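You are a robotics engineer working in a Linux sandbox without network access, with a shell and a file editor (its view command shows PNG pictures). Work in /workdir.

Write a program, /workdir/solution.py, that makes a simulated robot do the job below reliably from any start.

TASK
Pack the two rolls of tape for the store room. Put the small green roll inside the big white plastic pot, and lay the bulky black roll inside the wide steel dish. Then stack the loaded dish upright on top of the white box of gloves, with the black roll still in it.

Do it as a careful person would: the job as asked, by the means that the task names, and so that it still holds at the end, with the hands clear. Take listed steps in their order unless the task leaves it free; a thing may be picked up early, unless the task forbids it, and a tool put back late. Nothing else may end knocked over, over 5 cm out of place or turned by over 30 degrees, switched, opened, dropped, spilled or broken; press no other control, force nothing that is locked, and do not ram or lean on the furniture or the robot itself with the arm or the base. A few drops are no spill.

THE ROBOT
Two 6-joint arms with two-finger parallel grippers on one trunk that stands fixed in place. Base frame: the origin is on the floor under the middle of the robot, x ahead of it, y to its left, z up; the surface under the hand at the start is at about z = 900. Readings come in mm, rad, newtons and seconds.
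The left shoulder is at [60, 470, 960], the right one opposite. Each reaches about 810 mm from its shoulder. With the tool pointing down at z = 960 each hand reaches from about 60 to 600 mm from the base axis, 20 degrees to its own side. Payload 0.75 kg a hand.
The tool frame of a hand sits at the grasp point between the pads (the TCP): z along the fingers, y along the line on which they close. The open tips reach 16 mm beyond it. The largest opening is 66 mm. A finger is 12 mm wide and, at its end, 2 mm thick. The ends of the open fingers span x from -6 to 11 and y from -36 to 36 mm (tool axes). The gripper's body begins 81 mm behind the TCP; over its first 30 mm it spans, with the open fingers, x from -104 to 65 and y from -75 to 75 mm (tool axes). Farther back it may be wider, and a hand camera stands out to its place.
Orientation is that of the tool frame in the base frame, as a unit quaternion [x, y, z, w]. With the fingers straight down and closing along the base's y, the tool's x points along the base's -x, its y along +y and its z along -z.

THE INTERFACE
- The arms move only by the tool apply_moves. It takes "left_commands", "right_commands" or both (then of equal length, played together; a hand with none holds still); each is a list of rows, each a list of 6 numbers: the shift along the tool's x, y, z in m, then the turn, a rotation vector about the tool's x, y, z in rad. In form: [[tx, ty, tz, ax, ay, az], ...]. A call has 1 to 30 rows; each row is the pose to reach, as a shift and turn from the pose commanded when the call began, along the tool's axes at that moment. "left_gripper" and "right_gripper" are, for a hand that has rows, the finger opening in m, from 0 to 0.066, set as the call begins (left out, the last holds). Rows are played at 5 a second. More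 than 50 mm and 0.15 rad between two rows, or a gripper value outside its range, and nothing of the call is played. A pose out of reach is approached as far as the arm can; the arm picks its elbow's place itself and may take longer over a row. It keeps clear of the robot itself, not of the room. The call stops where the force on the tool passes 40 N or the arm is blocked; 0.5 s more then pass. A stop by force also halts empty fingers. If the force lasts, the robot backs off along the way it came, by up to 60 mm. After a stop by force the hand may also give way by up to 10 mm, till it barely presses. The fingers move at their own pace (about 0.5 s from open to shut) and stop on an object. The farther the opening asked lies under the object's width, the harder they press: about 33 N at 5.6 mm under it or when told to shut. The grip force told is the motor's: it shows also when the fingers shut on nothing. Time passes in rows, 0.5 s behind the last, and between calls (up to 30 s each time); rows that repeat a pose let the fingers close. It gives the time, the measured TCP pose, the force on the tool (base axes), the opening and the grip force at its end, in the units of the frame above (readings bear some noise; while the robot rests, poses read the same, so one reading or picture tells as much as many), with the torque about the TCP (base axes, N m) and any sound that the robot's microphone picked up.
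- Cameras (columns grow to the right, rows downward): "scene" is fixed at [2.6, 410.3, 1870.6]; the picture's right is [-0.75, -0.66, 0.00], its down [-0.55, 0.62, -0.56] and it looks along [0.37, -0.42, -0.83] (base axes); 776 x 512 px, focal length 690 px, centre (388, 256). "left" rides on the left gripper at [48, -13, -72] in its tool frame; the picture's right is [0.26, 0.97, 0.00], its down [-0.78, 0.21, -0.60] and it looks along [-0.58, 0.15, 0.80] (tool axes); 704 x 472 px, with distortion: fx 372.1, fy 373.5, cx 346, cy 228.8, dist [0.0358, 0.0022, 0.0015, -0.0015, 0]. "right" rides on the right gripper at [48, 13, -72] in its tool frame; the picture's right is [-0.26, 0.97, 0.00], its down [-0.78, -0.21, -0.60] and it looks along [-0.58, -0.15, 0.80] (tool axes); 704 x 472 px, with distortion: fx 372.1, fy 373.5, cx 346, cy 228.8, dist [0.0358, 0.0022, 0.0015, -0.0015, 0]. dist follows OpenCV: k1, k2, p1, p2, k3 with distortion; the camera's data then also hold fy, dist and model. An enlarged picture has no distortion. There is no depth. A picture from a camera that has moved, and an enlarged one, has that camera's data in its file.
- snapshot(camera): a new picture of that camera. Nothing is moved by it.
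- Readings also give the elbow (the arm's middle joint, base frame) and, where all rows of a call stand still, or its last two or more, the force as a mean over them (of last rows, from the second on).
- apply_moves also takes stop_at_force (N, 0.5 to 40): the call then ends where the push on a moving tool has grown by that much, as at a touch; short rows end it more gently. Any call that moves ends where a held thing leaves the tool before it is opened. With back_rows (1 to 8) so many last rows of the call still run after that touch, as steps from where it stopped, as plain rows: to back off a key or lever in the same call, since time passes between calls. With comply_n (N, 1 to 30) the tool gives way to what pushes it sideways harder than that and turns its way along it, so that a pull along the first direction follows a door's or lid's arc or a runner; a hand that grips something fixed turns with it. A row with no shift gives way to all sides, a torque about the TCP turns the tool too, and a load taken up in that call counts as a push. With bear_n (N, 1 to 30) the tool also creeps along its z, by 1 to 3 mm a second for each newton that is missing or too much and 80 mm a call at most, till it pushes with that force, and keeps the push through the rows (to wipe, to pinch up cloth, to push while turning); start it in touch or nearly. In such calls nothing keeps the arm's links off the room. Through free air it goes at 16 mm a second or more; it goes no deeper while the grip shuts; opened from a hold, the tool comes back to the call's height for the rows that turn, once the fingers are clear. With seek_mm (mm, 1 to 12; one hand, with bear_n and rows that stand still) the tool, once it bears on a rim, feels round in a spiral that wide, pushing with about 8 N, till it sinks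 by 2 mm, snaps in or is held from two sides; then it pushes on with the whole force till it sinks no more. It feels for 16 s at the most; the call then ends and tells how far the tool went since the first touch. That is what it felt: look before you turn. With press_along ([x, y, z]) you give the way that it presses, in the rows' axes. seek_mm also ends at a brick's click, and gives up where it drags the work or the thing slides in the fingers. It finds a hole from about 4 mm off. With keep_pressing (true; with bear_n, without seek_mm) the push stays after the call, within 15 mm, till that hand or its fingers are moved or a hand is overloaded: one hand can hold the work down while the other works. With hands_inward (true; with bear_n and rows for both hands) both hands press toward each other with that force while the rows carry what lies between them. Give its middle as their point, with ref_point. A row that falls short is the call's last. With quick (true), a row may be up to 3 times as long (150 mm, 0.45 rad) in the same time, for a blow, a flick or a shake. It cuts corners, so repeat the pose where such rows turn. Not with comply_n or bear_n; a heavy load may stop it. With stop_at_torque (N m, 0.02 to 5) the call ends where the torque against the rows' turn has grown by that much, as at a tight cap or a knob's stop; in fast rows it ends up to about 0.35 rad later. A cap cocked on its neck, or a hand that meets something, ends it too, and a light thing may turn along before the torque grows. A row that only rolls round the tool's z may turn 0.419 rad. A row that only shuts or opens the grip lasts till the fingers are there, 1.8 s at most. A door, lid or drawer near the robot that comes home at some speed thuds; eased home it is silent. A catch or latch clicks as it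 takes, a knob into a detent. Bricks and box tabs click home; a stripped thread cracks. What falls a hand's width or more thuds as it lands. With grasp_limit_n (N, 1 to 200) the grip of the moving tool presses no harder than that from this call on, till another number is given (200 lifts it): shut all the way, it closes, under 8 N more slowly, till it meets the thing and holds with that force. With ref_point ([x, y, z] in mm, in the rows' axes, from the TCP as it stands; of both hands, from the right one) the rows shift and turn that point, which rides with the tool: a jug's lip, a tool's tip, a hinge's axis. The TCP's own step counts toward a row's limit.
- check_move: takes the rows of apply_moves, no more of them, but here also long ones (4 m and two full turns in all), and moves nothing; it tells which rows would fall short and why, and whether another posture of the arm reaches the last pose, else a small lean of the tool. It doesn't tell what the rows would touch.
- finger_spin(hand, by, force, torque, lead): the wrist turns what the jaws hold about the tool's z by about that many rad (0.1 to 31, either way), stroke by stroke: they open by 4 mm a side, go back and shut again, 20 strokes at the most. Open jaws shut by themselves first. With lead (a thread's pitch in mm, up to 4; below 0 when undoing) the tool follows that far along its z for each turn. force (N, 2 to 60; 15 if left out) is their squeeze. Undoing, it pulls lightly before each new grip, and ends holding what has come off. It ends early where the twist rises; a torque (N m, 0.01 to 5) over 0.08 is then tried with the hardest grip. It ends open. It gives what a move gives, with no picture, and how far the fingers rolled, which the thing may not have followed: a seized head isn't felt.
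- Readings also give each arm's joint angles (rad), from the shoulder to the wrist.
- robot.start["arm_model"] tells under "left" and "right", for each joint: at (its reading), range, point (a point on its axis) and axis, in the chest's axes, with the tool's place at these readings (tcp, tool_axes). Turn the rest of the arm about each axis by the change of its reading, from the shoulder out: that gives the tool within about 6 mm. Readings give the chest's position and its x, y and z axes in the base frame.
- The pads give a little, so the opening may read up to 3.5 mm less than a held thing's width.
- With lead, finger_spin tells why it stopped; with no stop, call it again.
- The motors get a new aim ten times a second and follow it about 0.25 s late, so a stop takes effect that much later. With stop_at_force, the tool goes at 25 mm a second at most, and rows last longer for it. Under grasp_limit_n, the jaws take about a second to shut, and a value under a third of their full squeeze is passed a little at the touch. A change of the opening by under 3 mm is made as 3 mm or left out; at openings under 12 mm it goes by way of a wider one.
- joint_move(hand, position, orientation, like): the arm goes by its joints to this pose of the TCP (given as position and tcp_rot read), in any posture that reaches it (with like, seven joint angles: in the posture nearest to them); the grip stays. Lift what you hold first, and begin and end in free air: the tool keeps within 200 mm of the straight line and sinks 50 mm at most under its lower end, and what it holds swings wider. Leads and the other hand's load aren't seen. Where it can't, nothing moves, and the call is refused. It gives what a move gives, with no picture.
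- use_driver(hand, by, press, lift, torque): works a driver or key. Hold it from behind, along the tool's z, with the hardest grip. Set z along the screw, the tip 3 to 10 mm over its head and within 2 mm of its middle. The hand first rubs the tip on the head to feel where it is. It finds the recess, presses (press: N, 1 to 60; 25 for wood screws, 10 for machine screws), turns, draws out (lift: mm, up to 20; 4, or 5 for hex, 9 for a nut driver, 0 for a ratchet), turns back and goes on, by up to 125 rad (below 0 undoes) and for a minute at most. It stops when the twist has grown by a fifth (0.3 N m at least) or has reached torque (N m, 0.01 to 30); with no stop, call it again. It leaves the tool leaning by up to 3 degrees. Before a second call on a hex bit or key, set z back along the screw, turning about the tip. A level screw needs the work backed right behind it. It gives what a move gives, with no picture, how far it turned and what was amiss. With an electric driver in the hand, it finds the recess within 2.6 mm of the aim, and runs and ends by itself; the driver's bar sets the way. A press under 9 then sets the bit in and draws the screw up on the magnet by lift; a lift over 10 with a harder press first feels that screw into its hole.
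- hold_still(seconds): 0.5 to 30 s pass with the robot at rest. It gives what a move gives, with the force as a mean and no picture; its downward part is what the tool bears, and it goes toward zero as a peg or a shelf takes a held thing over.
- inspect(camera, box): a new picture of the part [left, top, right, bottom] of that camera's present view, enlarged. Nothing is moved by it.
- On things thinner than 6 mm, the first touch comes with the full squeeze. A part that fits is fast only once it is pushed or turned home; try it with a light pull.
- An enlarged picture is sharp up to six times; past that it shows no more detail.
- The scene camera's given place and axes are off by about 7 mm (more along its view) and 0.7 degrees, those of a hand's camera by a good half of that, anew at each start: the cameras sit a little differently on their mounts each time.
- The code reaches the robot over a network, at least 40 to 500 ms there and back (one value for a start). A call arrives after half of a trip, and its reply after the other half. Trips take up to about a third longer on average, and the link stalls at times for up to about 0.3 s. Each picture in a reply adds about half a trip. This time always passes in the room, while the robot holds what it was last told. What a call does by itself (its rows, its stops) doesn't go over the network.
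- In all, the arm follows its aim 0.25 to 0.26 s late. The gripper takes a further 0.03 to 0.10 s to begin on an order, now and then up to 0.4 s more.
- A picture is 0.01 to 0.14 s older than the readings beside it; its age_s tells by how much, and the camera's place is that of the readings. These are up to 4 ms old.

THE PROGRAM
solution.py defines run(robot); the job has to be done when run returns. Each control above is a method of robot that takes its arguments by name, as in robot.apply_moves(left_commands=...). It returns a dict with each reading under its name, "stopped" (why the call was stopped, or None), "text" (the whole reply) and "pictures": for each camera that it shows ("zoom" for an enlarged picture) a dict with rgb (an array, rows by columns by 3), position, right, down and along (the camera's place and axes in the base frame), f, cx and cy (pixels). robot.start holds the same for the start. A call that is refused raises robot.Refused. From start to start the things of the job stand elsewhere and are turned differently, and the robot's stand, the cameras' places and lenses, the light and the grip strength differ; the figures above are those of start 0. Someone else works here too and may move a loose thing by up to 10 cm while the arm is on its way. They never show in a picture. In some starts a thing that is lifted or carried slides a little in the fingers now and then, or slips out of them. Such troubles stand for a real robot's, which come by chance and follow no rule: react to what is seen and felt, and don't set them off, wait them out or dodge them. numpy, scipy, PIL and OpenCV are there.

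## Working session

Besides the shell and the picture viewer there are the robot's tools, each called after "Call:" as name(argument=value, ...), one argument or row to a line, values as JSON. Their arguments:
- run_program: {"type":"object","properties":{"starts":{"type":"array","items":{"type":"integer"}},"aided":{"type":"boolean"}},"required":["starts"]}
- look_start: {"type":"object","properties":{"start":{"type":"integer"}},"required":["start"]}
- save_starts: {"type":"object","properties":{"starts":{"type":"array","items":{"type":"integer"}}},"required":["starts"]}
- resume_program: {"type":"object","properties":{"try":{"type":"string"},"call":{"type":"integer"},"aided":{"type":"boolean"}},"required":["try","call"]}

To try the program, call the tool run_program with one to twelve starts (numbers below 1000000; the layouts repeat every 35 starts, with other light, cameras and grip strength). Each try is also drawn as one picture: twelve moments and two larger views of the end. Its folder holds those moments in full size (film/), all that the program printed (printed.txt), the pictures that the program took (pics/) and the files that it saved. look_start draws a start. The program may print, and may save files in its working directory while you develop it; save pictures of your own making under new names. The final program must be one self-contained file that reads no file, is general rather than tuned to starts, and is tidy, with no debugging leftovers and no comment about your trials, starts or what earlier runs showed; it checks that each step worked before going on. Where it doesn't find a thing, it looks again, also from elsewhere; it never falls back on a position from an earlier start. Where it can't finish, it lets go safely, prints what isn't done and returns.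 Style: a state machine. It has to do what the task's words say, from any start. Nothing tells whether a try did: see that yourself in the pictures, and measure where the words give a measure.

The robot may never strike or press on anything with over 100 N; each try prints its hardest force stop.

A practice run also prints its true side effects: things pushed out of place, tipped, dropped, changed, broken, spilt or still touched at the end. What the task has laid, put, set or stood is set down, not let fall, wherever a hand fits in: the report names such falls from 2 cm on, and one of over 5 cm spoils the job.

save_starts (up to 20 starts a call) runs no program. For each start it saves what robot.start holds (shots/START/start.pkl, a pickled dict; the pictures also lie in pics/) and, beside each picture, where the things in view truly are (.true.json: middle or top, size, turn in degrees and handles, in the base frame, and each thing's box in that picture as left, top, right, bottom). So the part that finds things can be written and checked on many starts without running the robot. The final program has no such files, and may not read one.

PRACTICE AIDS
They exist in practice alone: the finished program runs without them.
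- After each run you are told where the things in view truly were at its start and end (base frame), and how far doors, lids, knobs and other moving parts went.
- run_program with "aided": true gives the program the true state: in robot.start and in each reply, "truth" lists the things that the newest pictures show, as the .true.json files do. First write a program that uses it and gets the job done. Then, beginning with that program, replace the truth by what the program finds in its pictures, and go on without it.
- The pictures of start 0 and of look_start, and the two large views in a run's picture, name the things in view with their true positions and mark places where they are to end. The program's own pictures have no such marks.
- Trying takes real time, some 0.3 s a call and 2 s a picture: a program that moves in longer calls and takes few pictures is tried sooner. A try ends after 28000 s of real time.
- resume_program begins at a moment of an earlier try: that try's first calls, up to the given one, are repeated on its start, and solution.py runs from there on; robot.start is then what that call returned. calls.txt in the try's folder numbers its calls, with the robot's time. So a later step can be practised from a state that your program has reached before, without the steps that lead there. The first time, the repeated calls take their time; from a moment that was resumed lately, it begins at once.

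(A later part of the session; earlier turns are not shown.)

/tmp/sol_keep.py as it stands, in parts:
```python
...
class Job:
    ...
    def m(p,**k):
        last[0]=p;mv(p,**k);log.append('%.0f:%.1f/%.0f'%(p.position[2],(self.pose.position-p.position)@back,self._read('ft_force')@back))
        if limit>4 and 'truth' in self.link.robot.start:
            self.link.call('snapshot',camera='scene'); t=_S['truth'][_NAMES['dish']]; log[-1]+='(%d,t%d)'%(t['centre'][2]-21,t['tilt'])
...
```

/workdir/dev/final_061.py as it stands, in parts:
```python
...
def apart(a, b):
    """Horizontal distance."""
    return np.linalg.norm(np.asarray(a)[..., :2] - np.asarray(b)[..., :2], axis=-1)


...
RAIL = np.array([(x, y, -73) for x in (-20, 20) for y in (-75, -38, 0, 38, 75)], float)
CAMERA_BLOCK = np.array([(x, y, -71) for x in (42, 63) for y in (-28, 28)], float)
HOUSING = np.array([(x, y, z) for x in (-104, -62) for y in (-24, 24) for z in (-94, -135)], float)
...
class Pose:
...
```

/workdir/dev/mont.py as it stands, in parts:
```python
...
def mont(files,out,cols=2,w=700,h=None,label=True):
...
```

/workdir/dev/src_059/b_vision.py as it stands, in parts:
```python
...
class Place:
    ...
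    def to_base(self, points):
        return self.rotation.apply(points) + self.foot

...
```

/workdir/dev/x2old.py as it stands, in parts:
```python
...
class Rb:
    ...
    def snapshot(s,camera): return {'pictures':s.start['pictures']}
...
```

View /workdir/runs/061_start10526/film.png

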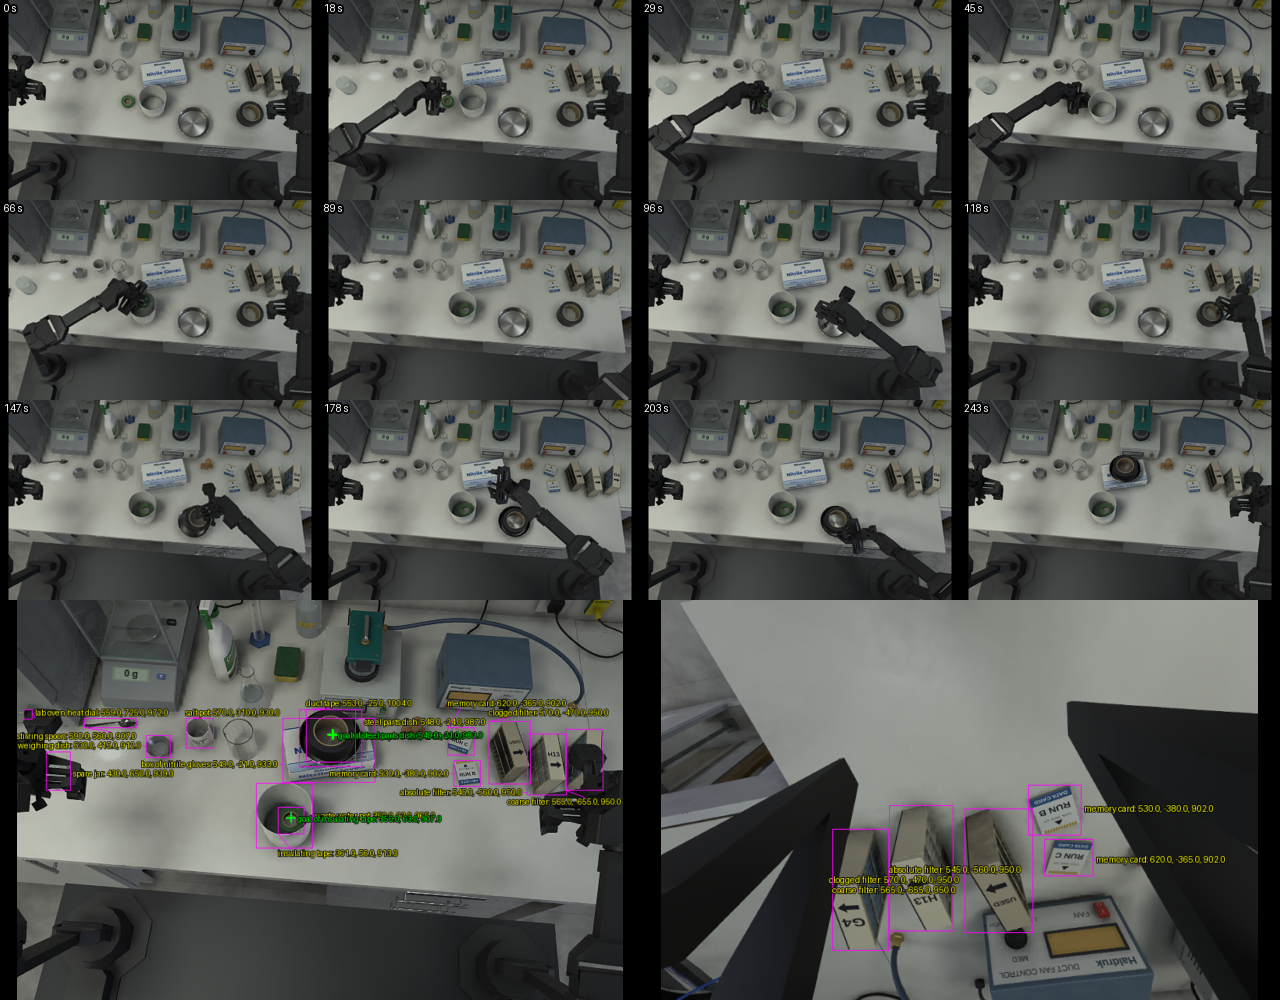

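View /workdir/runs/061_start10521/film.png

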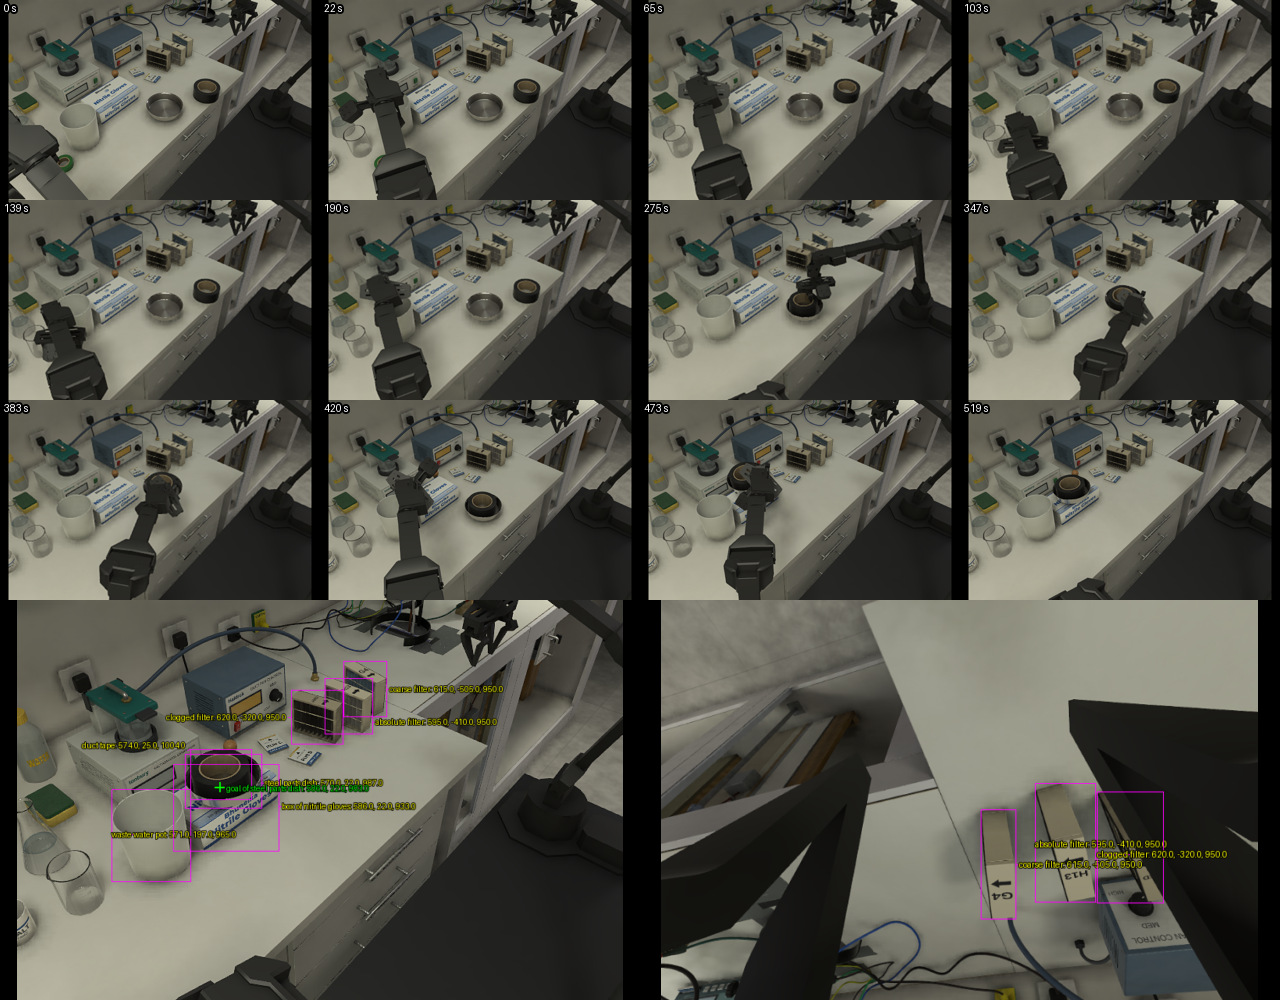

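```bash
cd /workdir && ls runs/061_start10526 runs/061_start10526/pics | head -80 | tr '\n' ' '; echo; head -30 runs/061_start10526/calls.txt | cut -c1-200; cat dev/mont.py; cat dev/picn.py
```

```text
runs/061_start10526: calls.txt film film.png pics printed.txt solution.py  runs/061_start10526/pics: 000_left.json 000_left.png 000_right.json 000_right.png 000_scene.json 000_scene.png 001_scene.json 001_scene.png 002_zoom.json 002_zoom.png 003_zoom.json 003_zoom.png 004_zoom.json 004_zoom.png 005_zoom.json 005_zoom.png 007_zoom.json 007_zoom.png 008_zoom.json 008_zoom.png 009_scene.json 009_scene.png 012_left.json 012_left.png 013_scene.json 013_scene.png 014_scene.json 014_scene.png 016_left.json 016_left.png 017_scene.json 017_scene.png 021_left.json 021_left.png 028_left.json 028_left.png 037_scene.json 037_scene.png 038_zoom.json 038_zoom.png 039_left.json 039_left.png 045_left.json 045_left.png 046_scene.json 046_scene.png 071_left.json 071_left.png 075_scene.json 075_scene.png 078_right.json 078_right.png 079_scene.json 079_scene.png 080_zoom.json 080_zoom.png 084_right.json 084_right.png 085_scene.json 085_scene.png 090_right.json 090_right.png 097_right.json 097_right.png 105_right.json 105_right.png 106_scene.json 106_scene.png 107_right.json 107_right.png 114_right.json 
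1 0.1 s snapshot
2 0.7 s inspect
3 1.6 s inspect
4 4.9 s inspect
5 5.2 s inspect
6 6.2 s inspect
7 6.8 s inspect
8 7.0 s snapshot
9 18.4 s apply_moves
10 18.5 s snapshot
11 18.8 s snapshot
12 19.4 s snapshot
13 22.7 s apply_moves
14 22.8 s snapshot
15 23.1 s snapshot
16 26.1 s apply_moves
17 28.7 s apply_moves
18 28.9 s snapshot
19 30.6 s apply_moves
20 31.6 s apply_moves
21 32.7 s apply_moves
22 33.9 s apply_moves
23 35.1 s apply_moves
24 35.2 s snapshot
25 36.5 s apply_moves
26 38.0 s apply_moves
27 39.2 s apply_moves
28 40.6 s apply_moves
29 42.6 s apply_moves
30 44.8 s apply_moves
import sys,cv2,numpy as np
def mont(files,out,cols=2,w=700,h=None,label=True):
    ims=[]
    for f in files:
        i=cv2.imread(f) if isinstance(f,str) else f
        if h is None: h=int(w*i.shape[0]/i.shape[1])
        s=min(w/i.shape[1],h/i.shape[0]); i=cv2.resize(i,(int(i.shape[1]*s),int(i.shape[0]*s)),interpolation=cv2.INTER_AREA if s<1 else cv2.INTER_CUBIC)
        c=np.zeros((h,w,3),np.uint8); c[:i.shape[0],:i.shape[1]]=i
        if label and isinstance(f,str): cv2.putText(c,'/'.join(f.split('/')[-3::2])[-30:],(3,12),0,0.4,(0,255,255),1)
        ims.append(c)
    while len(ims)%cols: ims.append(np.zeros_like(ims[0]))
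    cv2.imwrite(out,np.vstack([np.hstack(ims[i:i+cols]) for i in range(0,len(ims),cols)]))
if __name__=='__main__':
    mont(sys.argv[4:],sys.argv[1],int(sys.argv[2]),int(sys.argv[3]))
# picn.py run call : the picture file that belongs to a trace call number
import sys,re,glob,os
def picof(run,n):
    calls=[l.split() for l in open(f'/workdir/runs/{run}/calls.txt')]
    k=sum(1 for c in calls[:n] if c[3] in('snapshot','inspect'))
    return k
```

```bash
cd /workdir && python - <<'E'
import sys; sys.path.insert(0,'dev')
from mont import mont
d='runs/061_start10526/pics/'
mont([d+f for f in ['016_left.png','017_scene.png','021_left.png','028_left.png','037_scene.png','038_zoom.png','039_left.png','045_left.png','046_scene.png']],'view/m.png',3,470,320)
E
sed -n 30,62p runs/061_start10526/calls.txt | tr '\n' ';'; ls runs/061_start10526/film
```

```text
30 44.8 s apply_moves;31 45.0 s snapshot;32 46.3 s inspect;33 46.8 s snapshot;34 49.3 s apply_moves;35 51.1 s apply_moves;36 52.8 s apply_moves;37 54.4 s apply_moves;38 54.5 s snapshot;39 54.8 s snapshot;40 56.1 s apply_moves;41 57.1 s apply_moves;42 58.2 s apply_moves;43 59.2 s apply_moves;44 60.2 s apply_moves;45 61.4 s apply_moves;46 63.0 s apply_moves;47 64.5 s apply_moves;48 65.9 s apply_moves;49 67.5 s apply_moves;50 69.3 s apply_moves;51 70.8 s apply_moves;52 72.2 s apply_moves;53 73.6 s apply_moves;54 74.8 s apply_moves;55 75.9 s apply_moves;56 78.0 s apply_moves;57 82.4 s apply_moves;58 84.0 s apply_moves;59 84.1 s snapshot;60 87.2 s apply_moves;61 89.3 s apply_moves;62 89.4 s snapshot;00_0s.png
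01_18s.png
02_29s.png
03_45s.png
04_66s.png
05_89s.png
06_96s.png
07_118s.png
08_147s.png
09_178s.png
10_203s.png
11_243s.png
```

View /workdir/view/m.png

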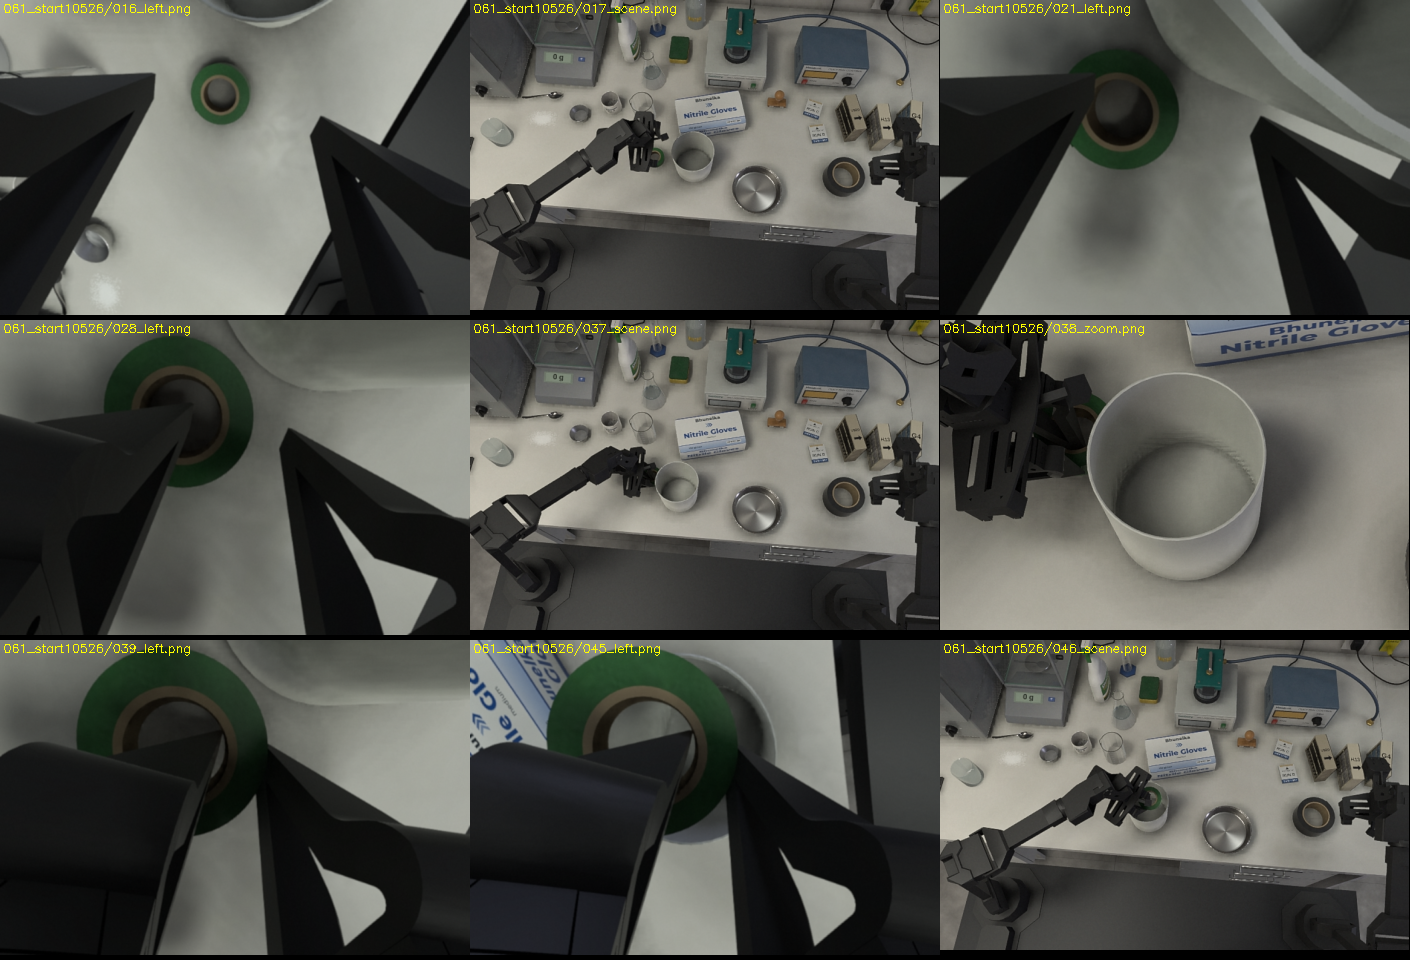

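```bash
cd /workdir && cat dev/trace.py | cut -c1-260
```

```text
# ---- development tracing
import sys as _sys
np.set_printoptions(suppress=True,precision=1,linewidth=200)
_NAMES={'beaker':'beaker','green roll':'insulating tape','pot':'waste water pot','black roll':'duct tape','dish':'steel parts dish','box of gloves':'box of nitrile gloves'}
_S={'n':0,'truth':{}}
def _fmt(p): return 'None' if not p else '%s tilt%.1f q%.2f o%.2f s%.2f'%(p.foot,p.tilt,p.quality,p.outline,p.seen)
def _wrap(cls,name,before=None,after=None):
    f=getattr(cls,name)
    def g(self,*a,**k):
        if before: before(self,*a,**k)
        r=f(self,*a,**k)
        if after: after(self,r,*a,**k)
        return r
    setattr(cls,name,g)
def _call(self,r,control,**k):
    _S['n']+=1
    for t in r.get('truth',[]) or []: _S['truth'][t['name']]=t
    for h in ('left','right'):
        if h+'_commands' in k:
            e=np.degrees(r[h+'_joint angles'][3]); f=np.linalg.norm(r[h+'_ft_force']); _S.setdefault(h,[]).append((e,f))
            if e<45 or f>32: print('   [%d] elbow %.0f F %.0f'%(_S['n'],e,f))
    if r.get('stopped'): print('   STOP',r['stopped'])
    for l in r['text'].splitlines():
        if 'sound' in l.lower() or 'thud' in l.lower(): print('   SOUND',l[:150])
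_wrap(Link,'call',after=_call)
def _tr(shape):
    t=_S['truth'].get(_NAMES[shape.name])
    return '' if not t else ' TRUE %s z%s t%s'%(t['centre'][:2],t['foot_top_z'][0],t['tilt'])
for _st in State:
    if _st is not State.END:
        _wrap(Job,_st.name.lower(),before=lambda s,_st=_st:print('[%d] t%.0f %s %s %s'%(_S['n'],s.link.readings['t'],_st.name,s.errand.thing.name,s.arm.name),replace(s.stance,held=None) if _st.name in('CARRY','SET_DOWN') else ''))
Stance.__repr__=lambda s:'Stance(azimuth=%d, side=%d, pitch=%d)'%(s.azimuth,s.side,s.pitch)
_wrap(Arm,'find',after=lambda s,r,v,sh,near,span:print('   [%d] hand'%_S['n'],sh.name,_fmt(r),'near',near.foot,_tr(sh)))
_wrap(Bench,'_note',before=lambda s,sh,f:print('   scene',sh.name,_fmt(f),_tr(sh)) if (sh not in s.in_scene or apart(f.foot,s.in_scene[sh].foot)>6) else None)
_wrap(Bench,'_search',after=lambda s,r,robot,sh,known:print('   [%d] search'%_S['n'],sh.name,'none') if r is None else None)
_wrap(Bench,'map_glass',after=lambda s,r,v:print('   glass',s.glass,_S['truth'].get('beaker',{}).get('centre')))
_wrap(Planner,'picking',after=lambda s,r,e:print('   plan %.0f'%r[0],r[1]) if _sys._getframe(2).f_code.co_name=='pick' else None)
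_wrap(Bench,'pair',after=lambda s,r,sh,p:print('   shift',s.shift))
_ofit=Bench._fit
def _fit(self,view,robot,shape,near,span):
    r=_ofit(self,view,robot,shape,near,span)
    if view is not self.scene and (not r or r.quality<.72): print('   [%d] zoom'%_S['n'],shape.name,_fmt(r))
    return r
Bench._fit=_fit
_oloc=locate
def locate(view,shape,near,span,*a):
    r=_oloc(view,shape,near,span,*a)
    if 0:
        import pickle; pickle.dump(dict(rgb=view.rgb.astype(np.uint8),usable=view.usable.astype(bool),origin=view.origin,axes=view.axes,focal=view.focal,centre=view.centre,dist=view.dist,white=view.white,name=shape.name,foot=near.foot,turn=near.turn),open('con
    if shape is not BEAKER and a[:2] in ((4.0,1.0),(1.0,0.5),(8.0,4.0)): print('   [%d] confirm'%_S['n'],shape.name,_fmt(r),'aim',near.foot,span,_tr(shape))
    return r
_ofeel=Arm.feel_way
def _feel(self,poses,back,limit=0.0):
    log=[];mv=self.move;last=[0]
    def m(p,**k):
        last[0]=p;mv(p,**k);log.append('%.0f:%.1f/%.0f'%(p.position[2],(self.pose.position-p.position)@back,self._read('ft_force')@back))
        if limit>4 and 'truth' in self.link.robot.start:
            self.link.call('snapshot',camera='scene'); t=_S['truth'][_NAMES['dish']]; log[-1]+='(%d,t%d)'%(t['centre'][2]-21,t['tilt'])
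    self.move=m
    try: r=_ofeel(self,poses,back,limit)
    finally: del self.move
    print('   feel',r,' '.join(log),'xy',(self.pose.position-last[0].position)[:2]);return r
Arm.feel_way=_feel
_wrap(Arm,'set_gap',after=lambda s,r,g:print('   gap %.1f grip %.0f'%(s.gap,s._read('grip_force')),s.pose.position))
def _hold(self):
    if 'truth' in self.link.robot.start: self.link.call('snapshot',camera='scene')
    print('   hold gap %.1f'%self.arm.gap,self.arm.pose.position,_tr(self.errand.thing),_tr(self.errand.target))
_wrap(Job,'require_hold',before=_hold)
_oref=refine
def refine(view,shape,start,h,t,*a,**k):
    r=_oref(view,shape,start,h,t,*a,**k)
    if (h,t)==(8.0,10.0): _S.setdefault('hf',[]).append(r)
    if _sys._getframe(1).f_code.co_name=='last_look': print('   [%d] last'%_S['n'],shape.name,_fmt(r),'d',r.foot-start.foot)
    return r
_wrap(Planner,'glance',after=lambda s,r,e,h,l,v,sh:print('   glance',r.position-h.position))
def _mv(s,r,*t,**k):
    if _sys._getframe(2).f_code.co_name=='convey': print('   stage',t[0].position,'err',s.pose.position-t[0].position,'gap %.1f'%s.gap)
_wrap(Arm,'move',after=_mv)
_osh=Job.see_hold
def _sh(self):
    b=self.arm.pose.place_in_base(self.stance.held); o=self.stance.held; _S['hf']=[]; _osh(self)
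    if _S['hf']:
        f=max(_S['hf'],key=lambda f:f.outline)
        print('   [%d] held'%_S['n'],_fmt(f),'turn %.1f'%angle_between(f.up,b.up),'d',f.foot-b.foot,'USED' if o is not self.stance.held else '',_tr(BLACK))
Job.see_hold=_sh
_wrap(Job,'set_down',before=lambda s:print('   tip %.1f %.1f'%tuple(s.errand._tip(s.arm,s.bench.places[DISH],s.stance,h) for h in (66,0))) if s.errand.thing is BLACK else None)
_orun=run
def run(robot):
    import io,contextlib
    buf=io.StringIO()
    try:
        with contextlib.redirect_stdout(buf): _orun(robot)
    finally:
        for h in ('left','right'):
            if h in _S:
                a=np.array(_S[h]); buf.write('  %s: min elbow %.0f maxF %.0f F*sin p90 %.1f max %.1f\n'%(h,a[:,0].min(),a[:,1].max(),*np.percentile(a[:,1]*np.sin(np.radians(a[:,0]/2)),[90,100])))
        open('trace.txt','w').write(buf.getvalue())
        print('\n'.join(l for l in buf.getvalue().splitlines() if l[:1] not in ' ['))
```

```bash
cd /workdir && cat > solution.py <<'E'
import numpy as np
def run(robot):
    s=robot.start
    r=robot.snapshot(camera='scene')
    print('t',r.get('t'),'pos',s.get('left_position'),'rot',s.get('left_tcp_rot'),'F',s.get('left_ft_force'))
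    for t in r['truth']:
        if 'pot' in t['name'] and 'salt' not in t['name'] or 'insul' in t['name']: print(t['name'],t['centre'],t['tilt'])
    robot.snapshot(camera='left')
E
```

```text
(no output)
```

Call:
resume_program(
  try="061_start10526",
  call=16,
  aided=true,
)

```text
start 10526: the program ran to its end; ended at 27 s after 2 calls; force stops 0; side effects: none; picture: runs/062_start10526/film.png
truly, at the start (base frame, mm): insulating tape middle [399.0, 147.0, 909.0], turned 138.0 degrees; waste water pot middle [385.0, 20.0, 965.0], turned 4.0 degrees; duct tape middle [379.0, -448.0, 924.0], turned 53.0 degrees; parts dish top [313.0, -179.0, 914.0], turned 133.0 degrees; steel parts dish middle [313.0, -179.0, 921.0], turned 133.0 degrees; box of nitrile gloves middle [552.0, -18.0, 933.0], turned -75.0 degrees; spare jar middle [430.0, 650.0, 939.0], turned -90.0 degrees; absolute filter middle [545.0, -560.0, 950.0], turned -86.0 degrees; clogged filter middle [570.0, -470.0, 950.0], turned -77.0 degrees; weighing dish middle [530.0, 415.0, 912.0], turned -90.0 degrees; memory card middle [530.0, -380.0, 902.0], turned -78.0 degrees; coarse filter middle [565.0, -655.0, 950.0], turned -99.0 degrees; salt pot middle [570.0, 310.0, 930.0], turned -90.0 degrees; stirring spoon middle [590.0, 560.0, 907.0], turned -83.0 degrees; lab oven heat dial middle [559.0, 725.0, 972.0], turned to 0.0 degrees (shut 0.0, open 270.0); ink pad middle [350.0, 800.0, 908.0], turned -90.0 degrees
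truly, at the end (base frame, mm): insulating tape middle [399.0, 147.0, 909.0], turned 138.0 degrees; waste water pot middle [385.0, 20.0, 965.0], turned 4.0 degrees; duct tape middle [379.0, -448.0, 924.0], turned 53.0 degrees; parts dish top [313.0, -179.0, 914.0], turned 133.0 degrees; steel parts dish middle [313.0, -179.0, 921.0], turned 133.0 degrees; box of nitrile gloves middle [552.0, -18.0, 933.0], turned -75.0 degrees; beaker middle [550.0, 200.0, 947.0], turned -90.0 degrees; salt pot middle [570.0, 310.0, 930.0], turned -90.0 degrees; absolute filter middle [545.0, -560.0, 950.0], turned -86.0 degrees; clogged filter middle [570.0, -470.0, 950.0], turned -77.0 degrees; flask of salt water middle [690.0, 190.0, 972.0], turned -90.0 degrees; memory card middle [530.0, -380.0, 902.0], turned -78.0 degrees; weighing dish middle [530.0, 415.0, 912.0], turned -90.0 degrees; coarse filter middle [565.0, -655.0, 950.0], turned -99.0 degrees; cleaner spray trigger middle [763.0, 280.0, 1125.0], turned to -0.0 degrees (shut 0.0, open 20.0); memory card middle [620.0, -365.0, 902.0], turned -107.0 degrees
truly, parts that move: lab oven heat dial turns from 0 (shut) to 270 (open) degrees: 0 at the start, 0 to 0 on the way, 0 at the end; top drawer slides from 0 (shut) to 475 (open) mm: 0 at the start, 0 to 0 on the way, 0 at the end; generator switch turns from -12 (shut) to 12 (open) degrees: -12 at the start, -12 to -12 on the way, -12 at the end; cleaner spray trigger turns from 0 (shut) to 20 (open) degrees: -0 at the start, -0 to -0 on the way, -0 at the end
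t None pos [374.2, 135.9, 1088.3] rot [-0.696, 0.705, -0.117, -0.078] F [2.0, -2.3, -0.4]
insulating tape [399.0, 147.0, 909.0] 0
waste water pot [385.0, 20.0, 965.0] 0
```

Call:
resume_program(
  try="061_start10526",
  call=17,
  aided=true,
)

```text
start 10526: the program ran to its end; ended at 29 s after 2 calls; force stops 0; side effects: waste jug was pushed out of place; picture: runs/063_start10526/film.png
truly, at the start (base frame, mm): insulating tape middle [399.0, 147.0, 909.0], turned 138.0 degrees; waste water pot middle [385.0, 20.0, 965.0], turned 4.0 degrees; duct tape middle [379.0, -448.0, 924.0], turned 53.0 degrees; parts dish top [313.0, -179.0, 914.0], turned 133.0 degrees; steel parts dish middle [313.0, -179.0, 921.0], turned 133.0 degrees; box of nitrile gloves middle [552.0, -18.0, 933.0], turned -75.0 degrees; spare jar middle [430.0, 650.0, 939.0], turned -90.0 degrees; absolute filter middle [545.0, -560.0, 950.0], turned -86.0 degrees; clogged filter middle [570.0, -470.0, 950.0], turned -77.0 degrees; weighing dish middle [530.0, 415.0, 912.0], turned -90.0 degrees; memory card middle [530.0, -380.0, 902.0], turned -78.0 degrees; coarse filter middle [565.0, -655.0, 950.0], turned -99.0 degrees; salt pot middle [570.0, 310.0, 930.0], turned -90.0 degrees; stirring spoon middle [590.0, 560.0, 907.0], turned -83.0 degrees; lab oven heat dial middle [559.0, 725.0, 972.0], turned to 0.0 degrees (shut 0.0, open 270.0); ink pad middle [350.0, 800.0, 908.0], turned -90.0 degrees
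truly, at the end (base frame, mm): insulating tape middle [399.0, 147.0, 909.0], turned 138.0 degrees; waste water pot middle [350.0, 63.0, 965.0], turned 7.0 degrees; duct tape middle [379.0, -448.0, 924.0], turned 53.0 degrees; parts dish top [313.0, -179.0, 914.0], turned 133.0 degrees; steel parts dish middle [313.0, -179.0, 921.0], turned 133.0 degrees; box of nitrile gloves middle [552.0, -18.0, 933.0], turned -75.0 degrees; beaker middle [550.0, 200.0, 947.0], turned -90.0 degrees; salt pot middle [570.0, 310.0, 930.0], turned -90.0 degrees; weighing dish middle [530.0, 415.0, 912.0], turned -90.0 degrees; flask of salt water middle [690.0, 190.0, 972.0], turned -90.0 degrees; absolute filter middle [545.0, -560.0, 950.0], turned -86.0 degrees; clogged filter middle [570.0, -470.0, 950.0], turned -77.0 degrees; memory card middle [530.0, -380.0, 902.0], turned -78.0 degrees; coarse filter middle [565.0, -655.0, 950.0], turned -99.0 degrees; generator switch middle [664.0, -154.0, 951.0], turned to -12.0 degrees (shut -12.0, open 12.0); memory card middle [620.0, -365.0, 902.0], turned -107.0 degrees
truly, parts that move: lab oven heat dial turns from 0 (shut) to 270 (open) degrees: 0 at the start, 0 to 0 on the way, 0 at the end; cleaner spray trigger turns from 0 (shut) to 20 (open) degrees: -0 at the start, -0 to -0 on the way, -0 at the end; generator switch turns from -12 (shut) to 12 (open) degrees: -12 at the start, -12 to -12 on the way, -12 at the end
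t None pos [373.3, 143.3, 960.0] rot [-0.694, 0.705, -0.12, -0.078] F [2.9, -2.6, 4.5]
insulating tape [399.0, 147.0, 909.0] 0
waste water pot [350.0, 63.0, 965.0] 0
```

```bash
cd /workdir && cp dev/final_061.py solution.py && python - <<'E'
import numpy as np
np.set_printoptions(suppress=True,precision=1,linewidth=200)
from solution import *
R=Rot.from_quat([-0.694,0.705,-0.12,-0.078]); print(R.as_matrix().T*100)
for pos in ([374.2,135.9,1088.3],[373.3,143.3,960]):
    p=Pose(np.array(pos),R)
    for nm,pts in (('rail',RAIL),('cam',CAMERA_BLOCK),('housing',HOUSING),('tips',np.array([[3,33,16],[3,-33,16.]]))):
        w=p.to_base(pts)
        print(nm,[ (tuple(int(v) for v in x), int(apart(x,[385,20])), int(apart(x,[350,63]))) for x in w if apart(x,[385,20])<130])
E
sed -n '/^class HandCamera/,/^# ---/p' src/b_vision.py | head -5; grep -n "def room" -A14 src/b_vision.py; grep -n "class Pot" -A32 src/b_vision.py
```

```text
[[ -2.4 -96.1  27.7]
 [-99.8   0.7  -6.1]
 [  5.7 -27.8 -95.9]]
rail [((407, 136, 1166), 118, 93), ((369, 136, 1163), 117, 76), ((331, 137, 1161), 128, 76)]
cam [((397, 115, 1169), 95, 70), ((341, 115, 1166), 105, 53), ((396, 94, 1175), 75, 56), ((340, 95, 1172), 87, 33)]
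housing []
tips [((342, 128, 1071), 116, 66), ((407, 128, 1075), 110, 87)]
rail [((406, 144, 1037), 125, 98), ((368, 144, 1035), 125, 83)]
cam [((396, 122, 1041), 103, 75), ((340, 122, 1038), 112, 60), ((395, 102, 1047), 82, 60), ((339, 102, 1043), 94, 40)]
housing []
tips [((341, 136, 943), 124, 73), ((407, 135, 947), 117, 92)]
class HandCamera:
    """A hand's camera, whose place and roll on its mount are measured from the fingers that it sees."""

    def __init__(self, side):
        origin = np.array([48.3, -12.9 * side, -72.0])
491:def room(points, columns):
492-    """For each point its distance from the nearest of some upright cylinders; below 0 inside one."""
493-    beside = apart(points[:, None], columns) - columns[:, 2]
494-    above = points[:, None, 2] - columns[:, 3]
495-    outside = np.hypot(np.maximum(beside, 0), np.maximum(above, 0))
496-    return (outside + np.minimum(np.maximum(beside, above), 0)).min(axis=1, initial=500.0)
497-
498-
499-# ---------------------------------------------------------------------- the hand in its camera
500-
501-def finger_point(side, gap, x, y, z):
502-    """A point of one finger in the tool frame; y counts outward from the inner face of its tip."""
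503-    return np.array([x, side * (gap / 2 + y), z])
504-
505-
264:class Pot(Round):
265-    name = "pot"
266-    radius, height, floor, foot_radius = 62.0, 130.0, 4.0, 54.0
267-
268-    def edges(self, eye):
269-        slope = (self.radius - self.foot_radius) / self.height
270-        facing = SPOKES @ eye - self.foot_radius - slope * eye[2]
271-        return [circle(self.radius - 2, self.height, "light", 1),
272-                circle(self.radius, self.height, "light", 0),
273-                circle(self.foot_radius, 2, "light", -1, facing > 0),
274-                *flanks(eye, (self.foot_radius, 0), (self.radius - 1, self.height), "light", 0, 10)]
275-
276-    def patches(self, eye):
277-        points = np.vstack([ring(54, self.height), ring(35, self.height)])
278-        return [Patch(points, "light", -0.9, 9), Patch(points, "warm", -0.10, 0.10)]
279-
280-
281-class Dish(Round):
282-    name = "dish"
283-    radius, height, floor, floor_radius, foot_radius = 74.6, 42.0, 14.0, 62.9, 62.0
284-
285-    def edges(self, eye):
286-        inside = through_opening(eye, self.floor_radius, self.floor, self.radius - 6, self.height)
287-        return [circle(self.radius, self.height - 1, "light", 0),
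288-                circle(self.floor_radius, self.floor, "light", 0, inside)]
289-
290-    def patches(self, eye):
291-        points = ring(68, self.height)
292-        return [Patch(points, "light", -9, -0.08), Patch(points, "warm", -0.15, 0.22)]
293-
294-
295-class Beaker(Round):
296-    """No part of the job, but a tall obstacle of clear glass, of which little shows but its dark rim."""
```

```bash
cd /workdir && ls runs/063_start10526/pics runs/063_start10526/film; python - <<'E'
import sys,glob,cv2; sys.path.insert(0,'dev')
from mont import mont
ims=[]
for r in ('062','063'):
    f=sorted(glob.glob(f'runs/{r}_start10526/pics/*scene.png'))[-1]; i=cv2.imread(f); ims.append(i[160:360,190:480])
for r in ('062','063'):
    ims.append(sorted(glob.glob(f'runs/{r}_start10526/pics/*left.png'))[-1])
mont(ims,'view/m.png',2,640,430)
E
```

```text
runs/063_start10526/film:
00_23s.png
01_23s.png
02_29s.png
03_29s.png
04_29s.png
05_29s.png
06_29s.png
07_29s.png
08_29s.png
09_29s.png
10_29s.png
11_29s.png

runs/063_start10526/pics:
023_scene.json
023_scene.png
024_left.json
024_left.png
```

View /workdir/view/m.png

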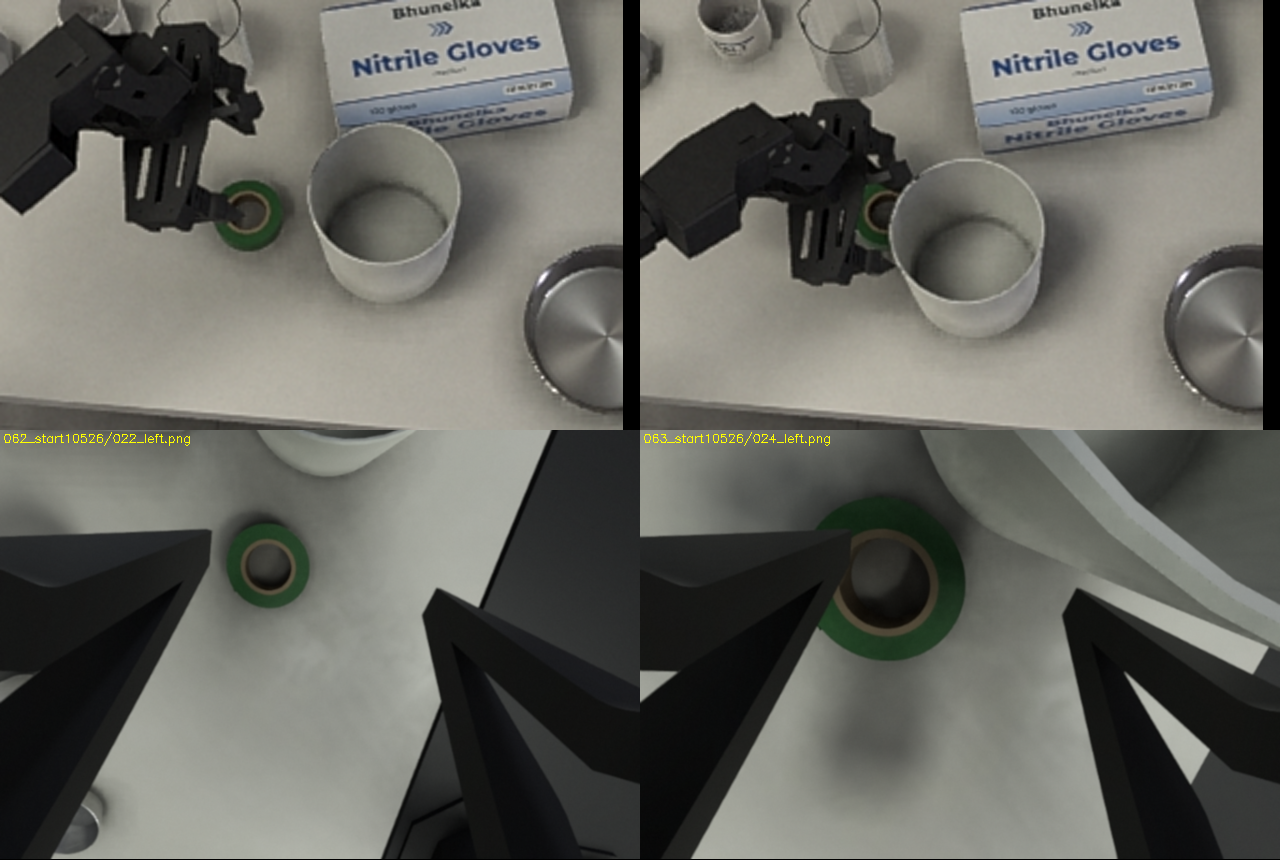

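```bash
cd /workdir && grep -rl "side effects" runs | head -3; python - <<'E'
import glob,re,numpy as np
for f in sorted(glob.glob('runs/*/trace.txt')):
    t=open(f).read()
    for name in ('pot','box of gloves'):
        P=[]; state=''
        for l in t.splitlines():
            if l.startswith('['): state=l.strip()
            m=re.match(r'\s+scene %s \[\s*([-\d.]+)\s+([-\d.]+)'%name,l)
            if m: P.append((float(m[1]),float(m[2]),state))
        for a,b in zip(P,P[1:]):
            d=np.hypot(a[0]-b[0],a[1]-b[1])
            if d>42 and int(f[5:8])>=28: print(f[5:-10],name,'%.0f'%d,a[:2],b[:2],b[2][:40])
E
```

```text
028_start4207 pot 88 (378.1, 152.5) (332.6, 77.3) [7] t2 PREVIEW green roll left
030_start12 pot 98 (346.2, 182.1) (358.1, 84.4) [14] t22 SURVEY green roll left
047_start20080 box of gloves 86 (571.3, 115.7) (510.9, 54.5) [42] t90 CARRY green roll left Stance(az
047_start20089 pot 44 (372.0, 160.2) (391.9, 199.0) [31] t58 CARRY green roll left Stance(az
047_start20116 pot 52 (394.2, 26.2) (348.8, 51.5) [16] t38 PICK green roll left
```

```bash
cd /workdir && sed -n 1,40p runs/047_start20116/trace.txt | cut -c1-150; sed -n 10,22p runs/047_start20116/calls.txt | tr '\n' ';'; echo; sed -n 36,44p runs/047_start20080/calls.txt | tr '\n' ';'; cat > solution.py <<'E'
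def run(robot):
    robot.snapshot(camera='scene')
E
```

```text
[0] t0 SURVEY green roll left 
   scene black roll [ 391.3 -445.6  900. ] tilt0.0 q0.97 o0.97 s1.00 
   [3] zoom dish [ 754.5 -362.6  900. ] tilt0.0 q0.35 o0.38 s1.00
   scene dish [ 321.6 -175.2  900. ] tilt0.0 q0.83 o0.83 s0.50 
   [4] search box of gloves none
   scene pot [394.2  26.2 900. ] tilt0.0 q0.72 o0.72 s0.87 
   scene green roll [408.  153.7 900. ] tilt0.0 q1.00 o1.00 s0.90 
   [9] zoom box of gloves [563.9 -11.  900. ] tilt0.0 q0.65 o0.65 s0.84
   [10] zoom box of gloves [510.5 -44.8 900. ] tilt0.0 q0.18 o0.47 s0.81
   [11] zoom box of gloves [473.9 -53.9 900. ] tilt0.0 q0.30 o0.30 s0.70
   scene box of gloves [563.9 -11.  900. ] tilt0.0 q0.65 o0.65 s0.84 
   glass [] None
[11] t14 PREVIEW green roll left 
   [13] hand green roll [406.9 160.1 896.5] tilt7.2 q1.00 o1.00 s1.00 near [408.  153.7 900. ] 
   glass [] None
   shift [-10.3 -16.1   0. ]
[16] t38 PICK green roll left 
   plan 25 Stance(azimuth=150, side=1, pitch=12)
   [18] hand green roll [400.7 136.1 891.9] tilt3.9 q0.02 o0.23 s1.00 near [397.7 137.6 893.3] 
   [20] hand green roll [400.4 136.2 894.5] tilt4.1 q0.73 o0.79 s1.00 near [397.7 137.6 893.3] 
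   glass [[552.5 201.7  37.  995. ]] None
   scene pot [348.8  51.5 900. ] tilt0.0 q0.77 o0.77 s1.00 
   plan 10 Stance(azimuth=165, side=1, pitch=24)
   [26] hand green roll [397.  148.8 894.5] tilt1.1 q1.00 o1.00 s0.96 near [403.2 149.7 896.1] 
   [29] last green roll [397.9 148.6 894.9] tilt0.0 q1.00 o1.00 s0.74 d [-0.4 -0.1  0.1]
   feel False 931:0.5/5 922:0.1/7 922:-1.1/5 915:1.8/7 xy [-1.1 -2.3]
   gap 15.2 grip 33 [377.4 161.6 914. ]
   hold gap 15.2 [373.5 166.  934.3]  
[36] t82 CARRY green roll left Stance(azimuth=165, side=1, pitch=24)
   glance [-21.7 -12.5   0. ]
   hold gap 15.2 [ 322.4   51.  1093. ]  
[39] t88 AIM green roll left 
   [40] confirm pot [354.9  62.1 896.4] tilt0.2 q0.52 o0.70 s0.30 aim [348.8  51.5 895. ] 28 
   hold gap 15.2 [ 348.2   70.2 1085.6]  
[45] t96 SET_DOWN green roll left Stance(azimuth=150, side=1, pitch=7)
   feel False 1068:9.4/-10 1058:-0.2/-10 1048:4.6/7 1038:-3.8/-9 1016:1.0/-2 996:-1.2/-7 980:0.0/-7 970:4.1/6 964:1.1/6 960:0.5/6 956:0.5/8 xy [-0.2 -
   hold gap 15.2 [348.1  67.3 957. ]  
   gap 21.3 grip 0 [348.6  67.2 956.7]
[58] t121 CHECK green roll left 
[61] t124 SURVEY green roll left 
10 21.8 s inspect;11 22.5 s inspect;12 38.2 s apply_moves;13 38.6 s snapshot;14 39.2 s snapshot;15 41.0 s snapshot;16 41.6 s snapshot;17 46.6 s apply_moves;18 46.9 s snapshot;19 49.8 s apply_moves;20 50.2 s snapshot;21 53.1 s snapshot;22 55.1 s snapshot;
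36 79.0 s apply_moves;37 80.7 s apply_moves;38 82.0 s apply_moves;39 83.4 s apply_moves;40 85.5 s apply_moves;41 87.9 s apply_moves;42 89.8 s apply_moves;43 90.0 s snapshot;44 95.3 s inspect;
```

Call:
resume_program(
  try="047_start20116",
  call=20,
)

```text
start 20116: the program ran to its end; ended at 51 s after 1 calls; force stops 0; side effects: none; picture: runs/064_start20116/film.png
truly, at the start (base frame, mm): insulating tape middle [399.0, 147.0, 909.0], turned 138.0 degrees; waste water pot middle [385.0, 20.0, 965.0], turned 4.0 degrees; duct tape middle [379.0, -448.0, 924.0], turned 53.0 degrees; parts dish top [313.0, -179.0, 914.0], turned 133.0 degrees; steel parts dish middle [313.0, -179.0, 921.0], turned 133.0 degrees; box of nitrile gloves middle [552.0, -18.0, 933.0], turned -75.0 degrees; spare jar middle [430.0, 650.0, 939.0], turned -90.0 degrees; weighing dish middle [530.0, 415.0, 912.0], turned -90.0 degrees; salt pot middle [570.0, 310.0, 930.0], turned -90.0 degrees; stirring spoon middle [590.0, 560.0, 907.0], turned -83.0 degrees; ink pad middle [350.0, 800.0, 908.0], turned -90.0 degrees; beaker middle [550.0, 200.0, 947.0], turned -90.0 degrees; memory card middle [530.0, -380.0, 902.0], turned -78.0 degrees
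truly, at the end (base frame, mm): insulating tape middle [399.0, 147.0, 909.0], turned 138.0 degrees; waste water pot middle [350.0, 62.0, 965.0], turned 5.0 degrees; duct tape middle [379.0, -448.0, 924.0], turned 53.0 degrees; parts dish top [313.0, -179.0, 914.0], turned 133.0 degrees; steel parts dish middle [313.0, -179.0, 921.0], turned 133.0 degrees; box of nitrile gloves middle [552.0, -18.0, 933.0], turned -75.0 degrees; beaker middle [550.0, 200.0, 947.0], turned -90.0 degrees; absolute filter middle [545.0, -560.0, 950.0], turned -86.0 degrees; clogged filter middle [570.0, -470.0, 950.0], turned -77.0 degrees; salt pot middle [570.0, 310.0, 930.0], turned -90.0 degrees; memory card middle [530.0, -380.0, 902.0], turned -78.0 degrees; coarse filter middle [565.0, -655.0, 950.0], turned -99.0 degrees; weighing dish middle [530.0, 415.0, 912.0], turned -90.0 degrees; flask of salt water middle [690.0, 190.0, 972.0], turned -90.0 degrees; memory card middle [620.0, -365.0, 902.0], turned -107.0 degrees; top drawer middle [477.0, -350.0, 777.0], slid to 0.0 (shut 0.0, open 475.0)
truly, parts that move: cleaner spray trigger turns from 0 (shut) to 20 (open) degrees: -0 at the start, -0 to -0 on the way, -0 at the end; top drawer slides from 0 (shut) to 475 (open) mm: 0 at the start, 0 to 0 on the way, 0 at the end
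```

Call:
resume_program(
  try="047_start20080",
  call=43,
)

```text
start 20080: the program ran to its end; ended at 91 s after 1 calls; force stops 0; side effects: insulating tape is still touched; picture: runs/065_start20080/film.png
truly, at the start (base frame, mm): insulating tape middle [642.0, 291.0, 909.0], turned -143.0 degrees; waste water pot middle [417.0, 314.0, 965.0], turned 105.0 degrees; duct tape middle [418.0, -268.0, 924.0], turned -52.0 degrees; parts dish top [372.0, 46.0, 914.0], turned 105.0 degrees; steel parts dish middle [372.0, 46.0, 921.0], turned 105.0 degrees; box of nitrile gloves middle [581.0, 112.0, 933.0], turned -96.0 degrees; coarse filter middle [615.0, -405.0, 950.0], turned -99.0 degrees; absolute filter middle [595.0, -310.0, 950.0], turned -86.0 degrees
truly, at the end (base frame, mm): insulating tape middle [640.0, 292.0, 943.0], turned -140.0 degrees; waste water pot middle [417.0, 314.0, 965.0], turned 105.0 degrees; duct tape middle [418.0, -268.0, 924.0], turned -52.0 degrees; parts dish top [372.0, 46.0, 914.0], turned 105.0 degrees; steel parts dish middle [372.0, 46.0, 921.0], turned 105.0 degrees; box of nitrile gloves middle [517.0, 52.0, 933.0], turned -99.0 degrees; beaker middle [600.0, 450.0, 947.0], turned -90.0 degrees; flask of salt water middle [740.0, 440.0, 972.0], turned -90.0 degrees; generator switch middle [714.0, 96.0, 951.0], turned to -12.0 degrees (shut -12.0, open 12.0); generator jar middle [805.0, 160.0, 1039.0], turned -90.0 degrees; aerosol generator middle [825.0, 160.0, 988.0], turned -90.0 degrees; sponge middle [860.0, 360.0, 916.0]; generator head middle [824.0, 160.0, 1091.0], turned to -0.0 degrees (shut 0.0, open 100.0); rubber stamp middle [680.0, 10.0, 939.0], turned -90.0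 degrees; salt pot middle [620.0, 560.0, 930.0], turned -90.0 degrees; cleaner spray middle [850.0, 530.0, 1035.0], turned 0.0 degrees
truly, parts that move: cleaner spray trigger turns from 0 (shut) to 20 (open) degrees: -0 at the start, -0 to -0 on the way, -0 at the end; generator head turns from 0 (shut) to 100 (open) degrees: -0 at the start, -0 to -0 on the way, -0 at the end; generator switch turns from -12 (shut) to 12 (open) degrees: -12 at the start, -12 to -12 on the way, -12 at the end
```

```bash
cd /workdir && cp dev/final_061.py solution.py && ls runs/061_start10521/pics | grep png | head -32 | tr '\n' ' '; echo; awk '{printf "%s %s %s;", $1,$2,substr($4,1,4)} NR==80{exit}' runs/061_start10521/calls.txt; python - <<'E'
import sys,glob; sys.path.insert(0,'dev')
from mont import mont
fs=[f for f in sorted(glob.glob('runs/061_start10521/pics/*.png')) if 'zoom' not in f and 'right' not in f][2:18]
mont(fs,'view/m.png',4,360,245)
E
```

```text
000_left.png 000_right.png 000_scene.png 001_scene.png 002_zoom.png 003_zoom.png 004_zoom.png 006_zoom.png 008_scene.png 009_zoom.png 012_left.png 013_scene.png 014_scene.png 015_zoom.png 016_zoom.png 018_left.png 019_scene.png 020_zoom.png 021_zoom.png 022_zoom.png 024_left.png 025_scene.png 026_zoom.png 027_zoom.png 031_left.png 033_left.png 042_scene.png 043_left.png 049_left.png 092_scene.png 095_left.png 096_scene.png 
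1 0.2 snap;2 0.9 insp;3 1.8 insp;4 6.4 insp;5 7.6 insp;6 10.6 appl;7 10.7 snap;8 11.6 insp;9 20.8 appl;10 20.9 snap;11 21.3 snap;12 22.1 snap;13 23.0 insp;14 23.3 insp;15 25.9 appl;16 26.1 snap;17 28.0 snap;18 28.9 insp;19 29.2 insp;20 29.5 insp;21 32.7 appl;22 32.9 snap;23 33.2 snap;24 34.5 insp;25 34.9 insp;26 38.2 appl;27 40.9 appl;28 41.1 snap;29 42.8 appl;30 42.9 snap;31 44.6 appl;32 45.8 appl;33 46.9 appl;34 48.2 appl;35 50.3 appl;36 52.5 appl;37 52.7 snap;38 53.2 snap;39 55.2 appl;40 57.1 appl;41 59.0 appl;42 60.9 appl;43 61.1 snap;44 62.5 appl;45 63.8 appl;46 65.2 appl;47 66.7 appl;48 68.2 appl;49 69.5 appl;50 71.6 appl;51 73.2 appl;52 74.9 appl;53 76.2 appl;54 79.7 appl;55 82.2 appl;56 83.2 appl;57 84.5 appl;58 85.7 appl;59 87.8 hold;60 89.9 appl;61 91.8 appl;62 93.8 appl;63 96.0 appl;64 97.3 appl;65 98.4 appl;66 99.7 appl;67 100.8 appl;68 101.8 appl;69 102.9 appl;70 104.0 appl;71 105.0 appl;72 106.3 appl;73 108.2 appl;74 110.3 appl;75 113.0 appl;76 117.3 appl;77 117.5 snap;78 126.9 appl;79 127.1 snap;80 127.4 snap;
```

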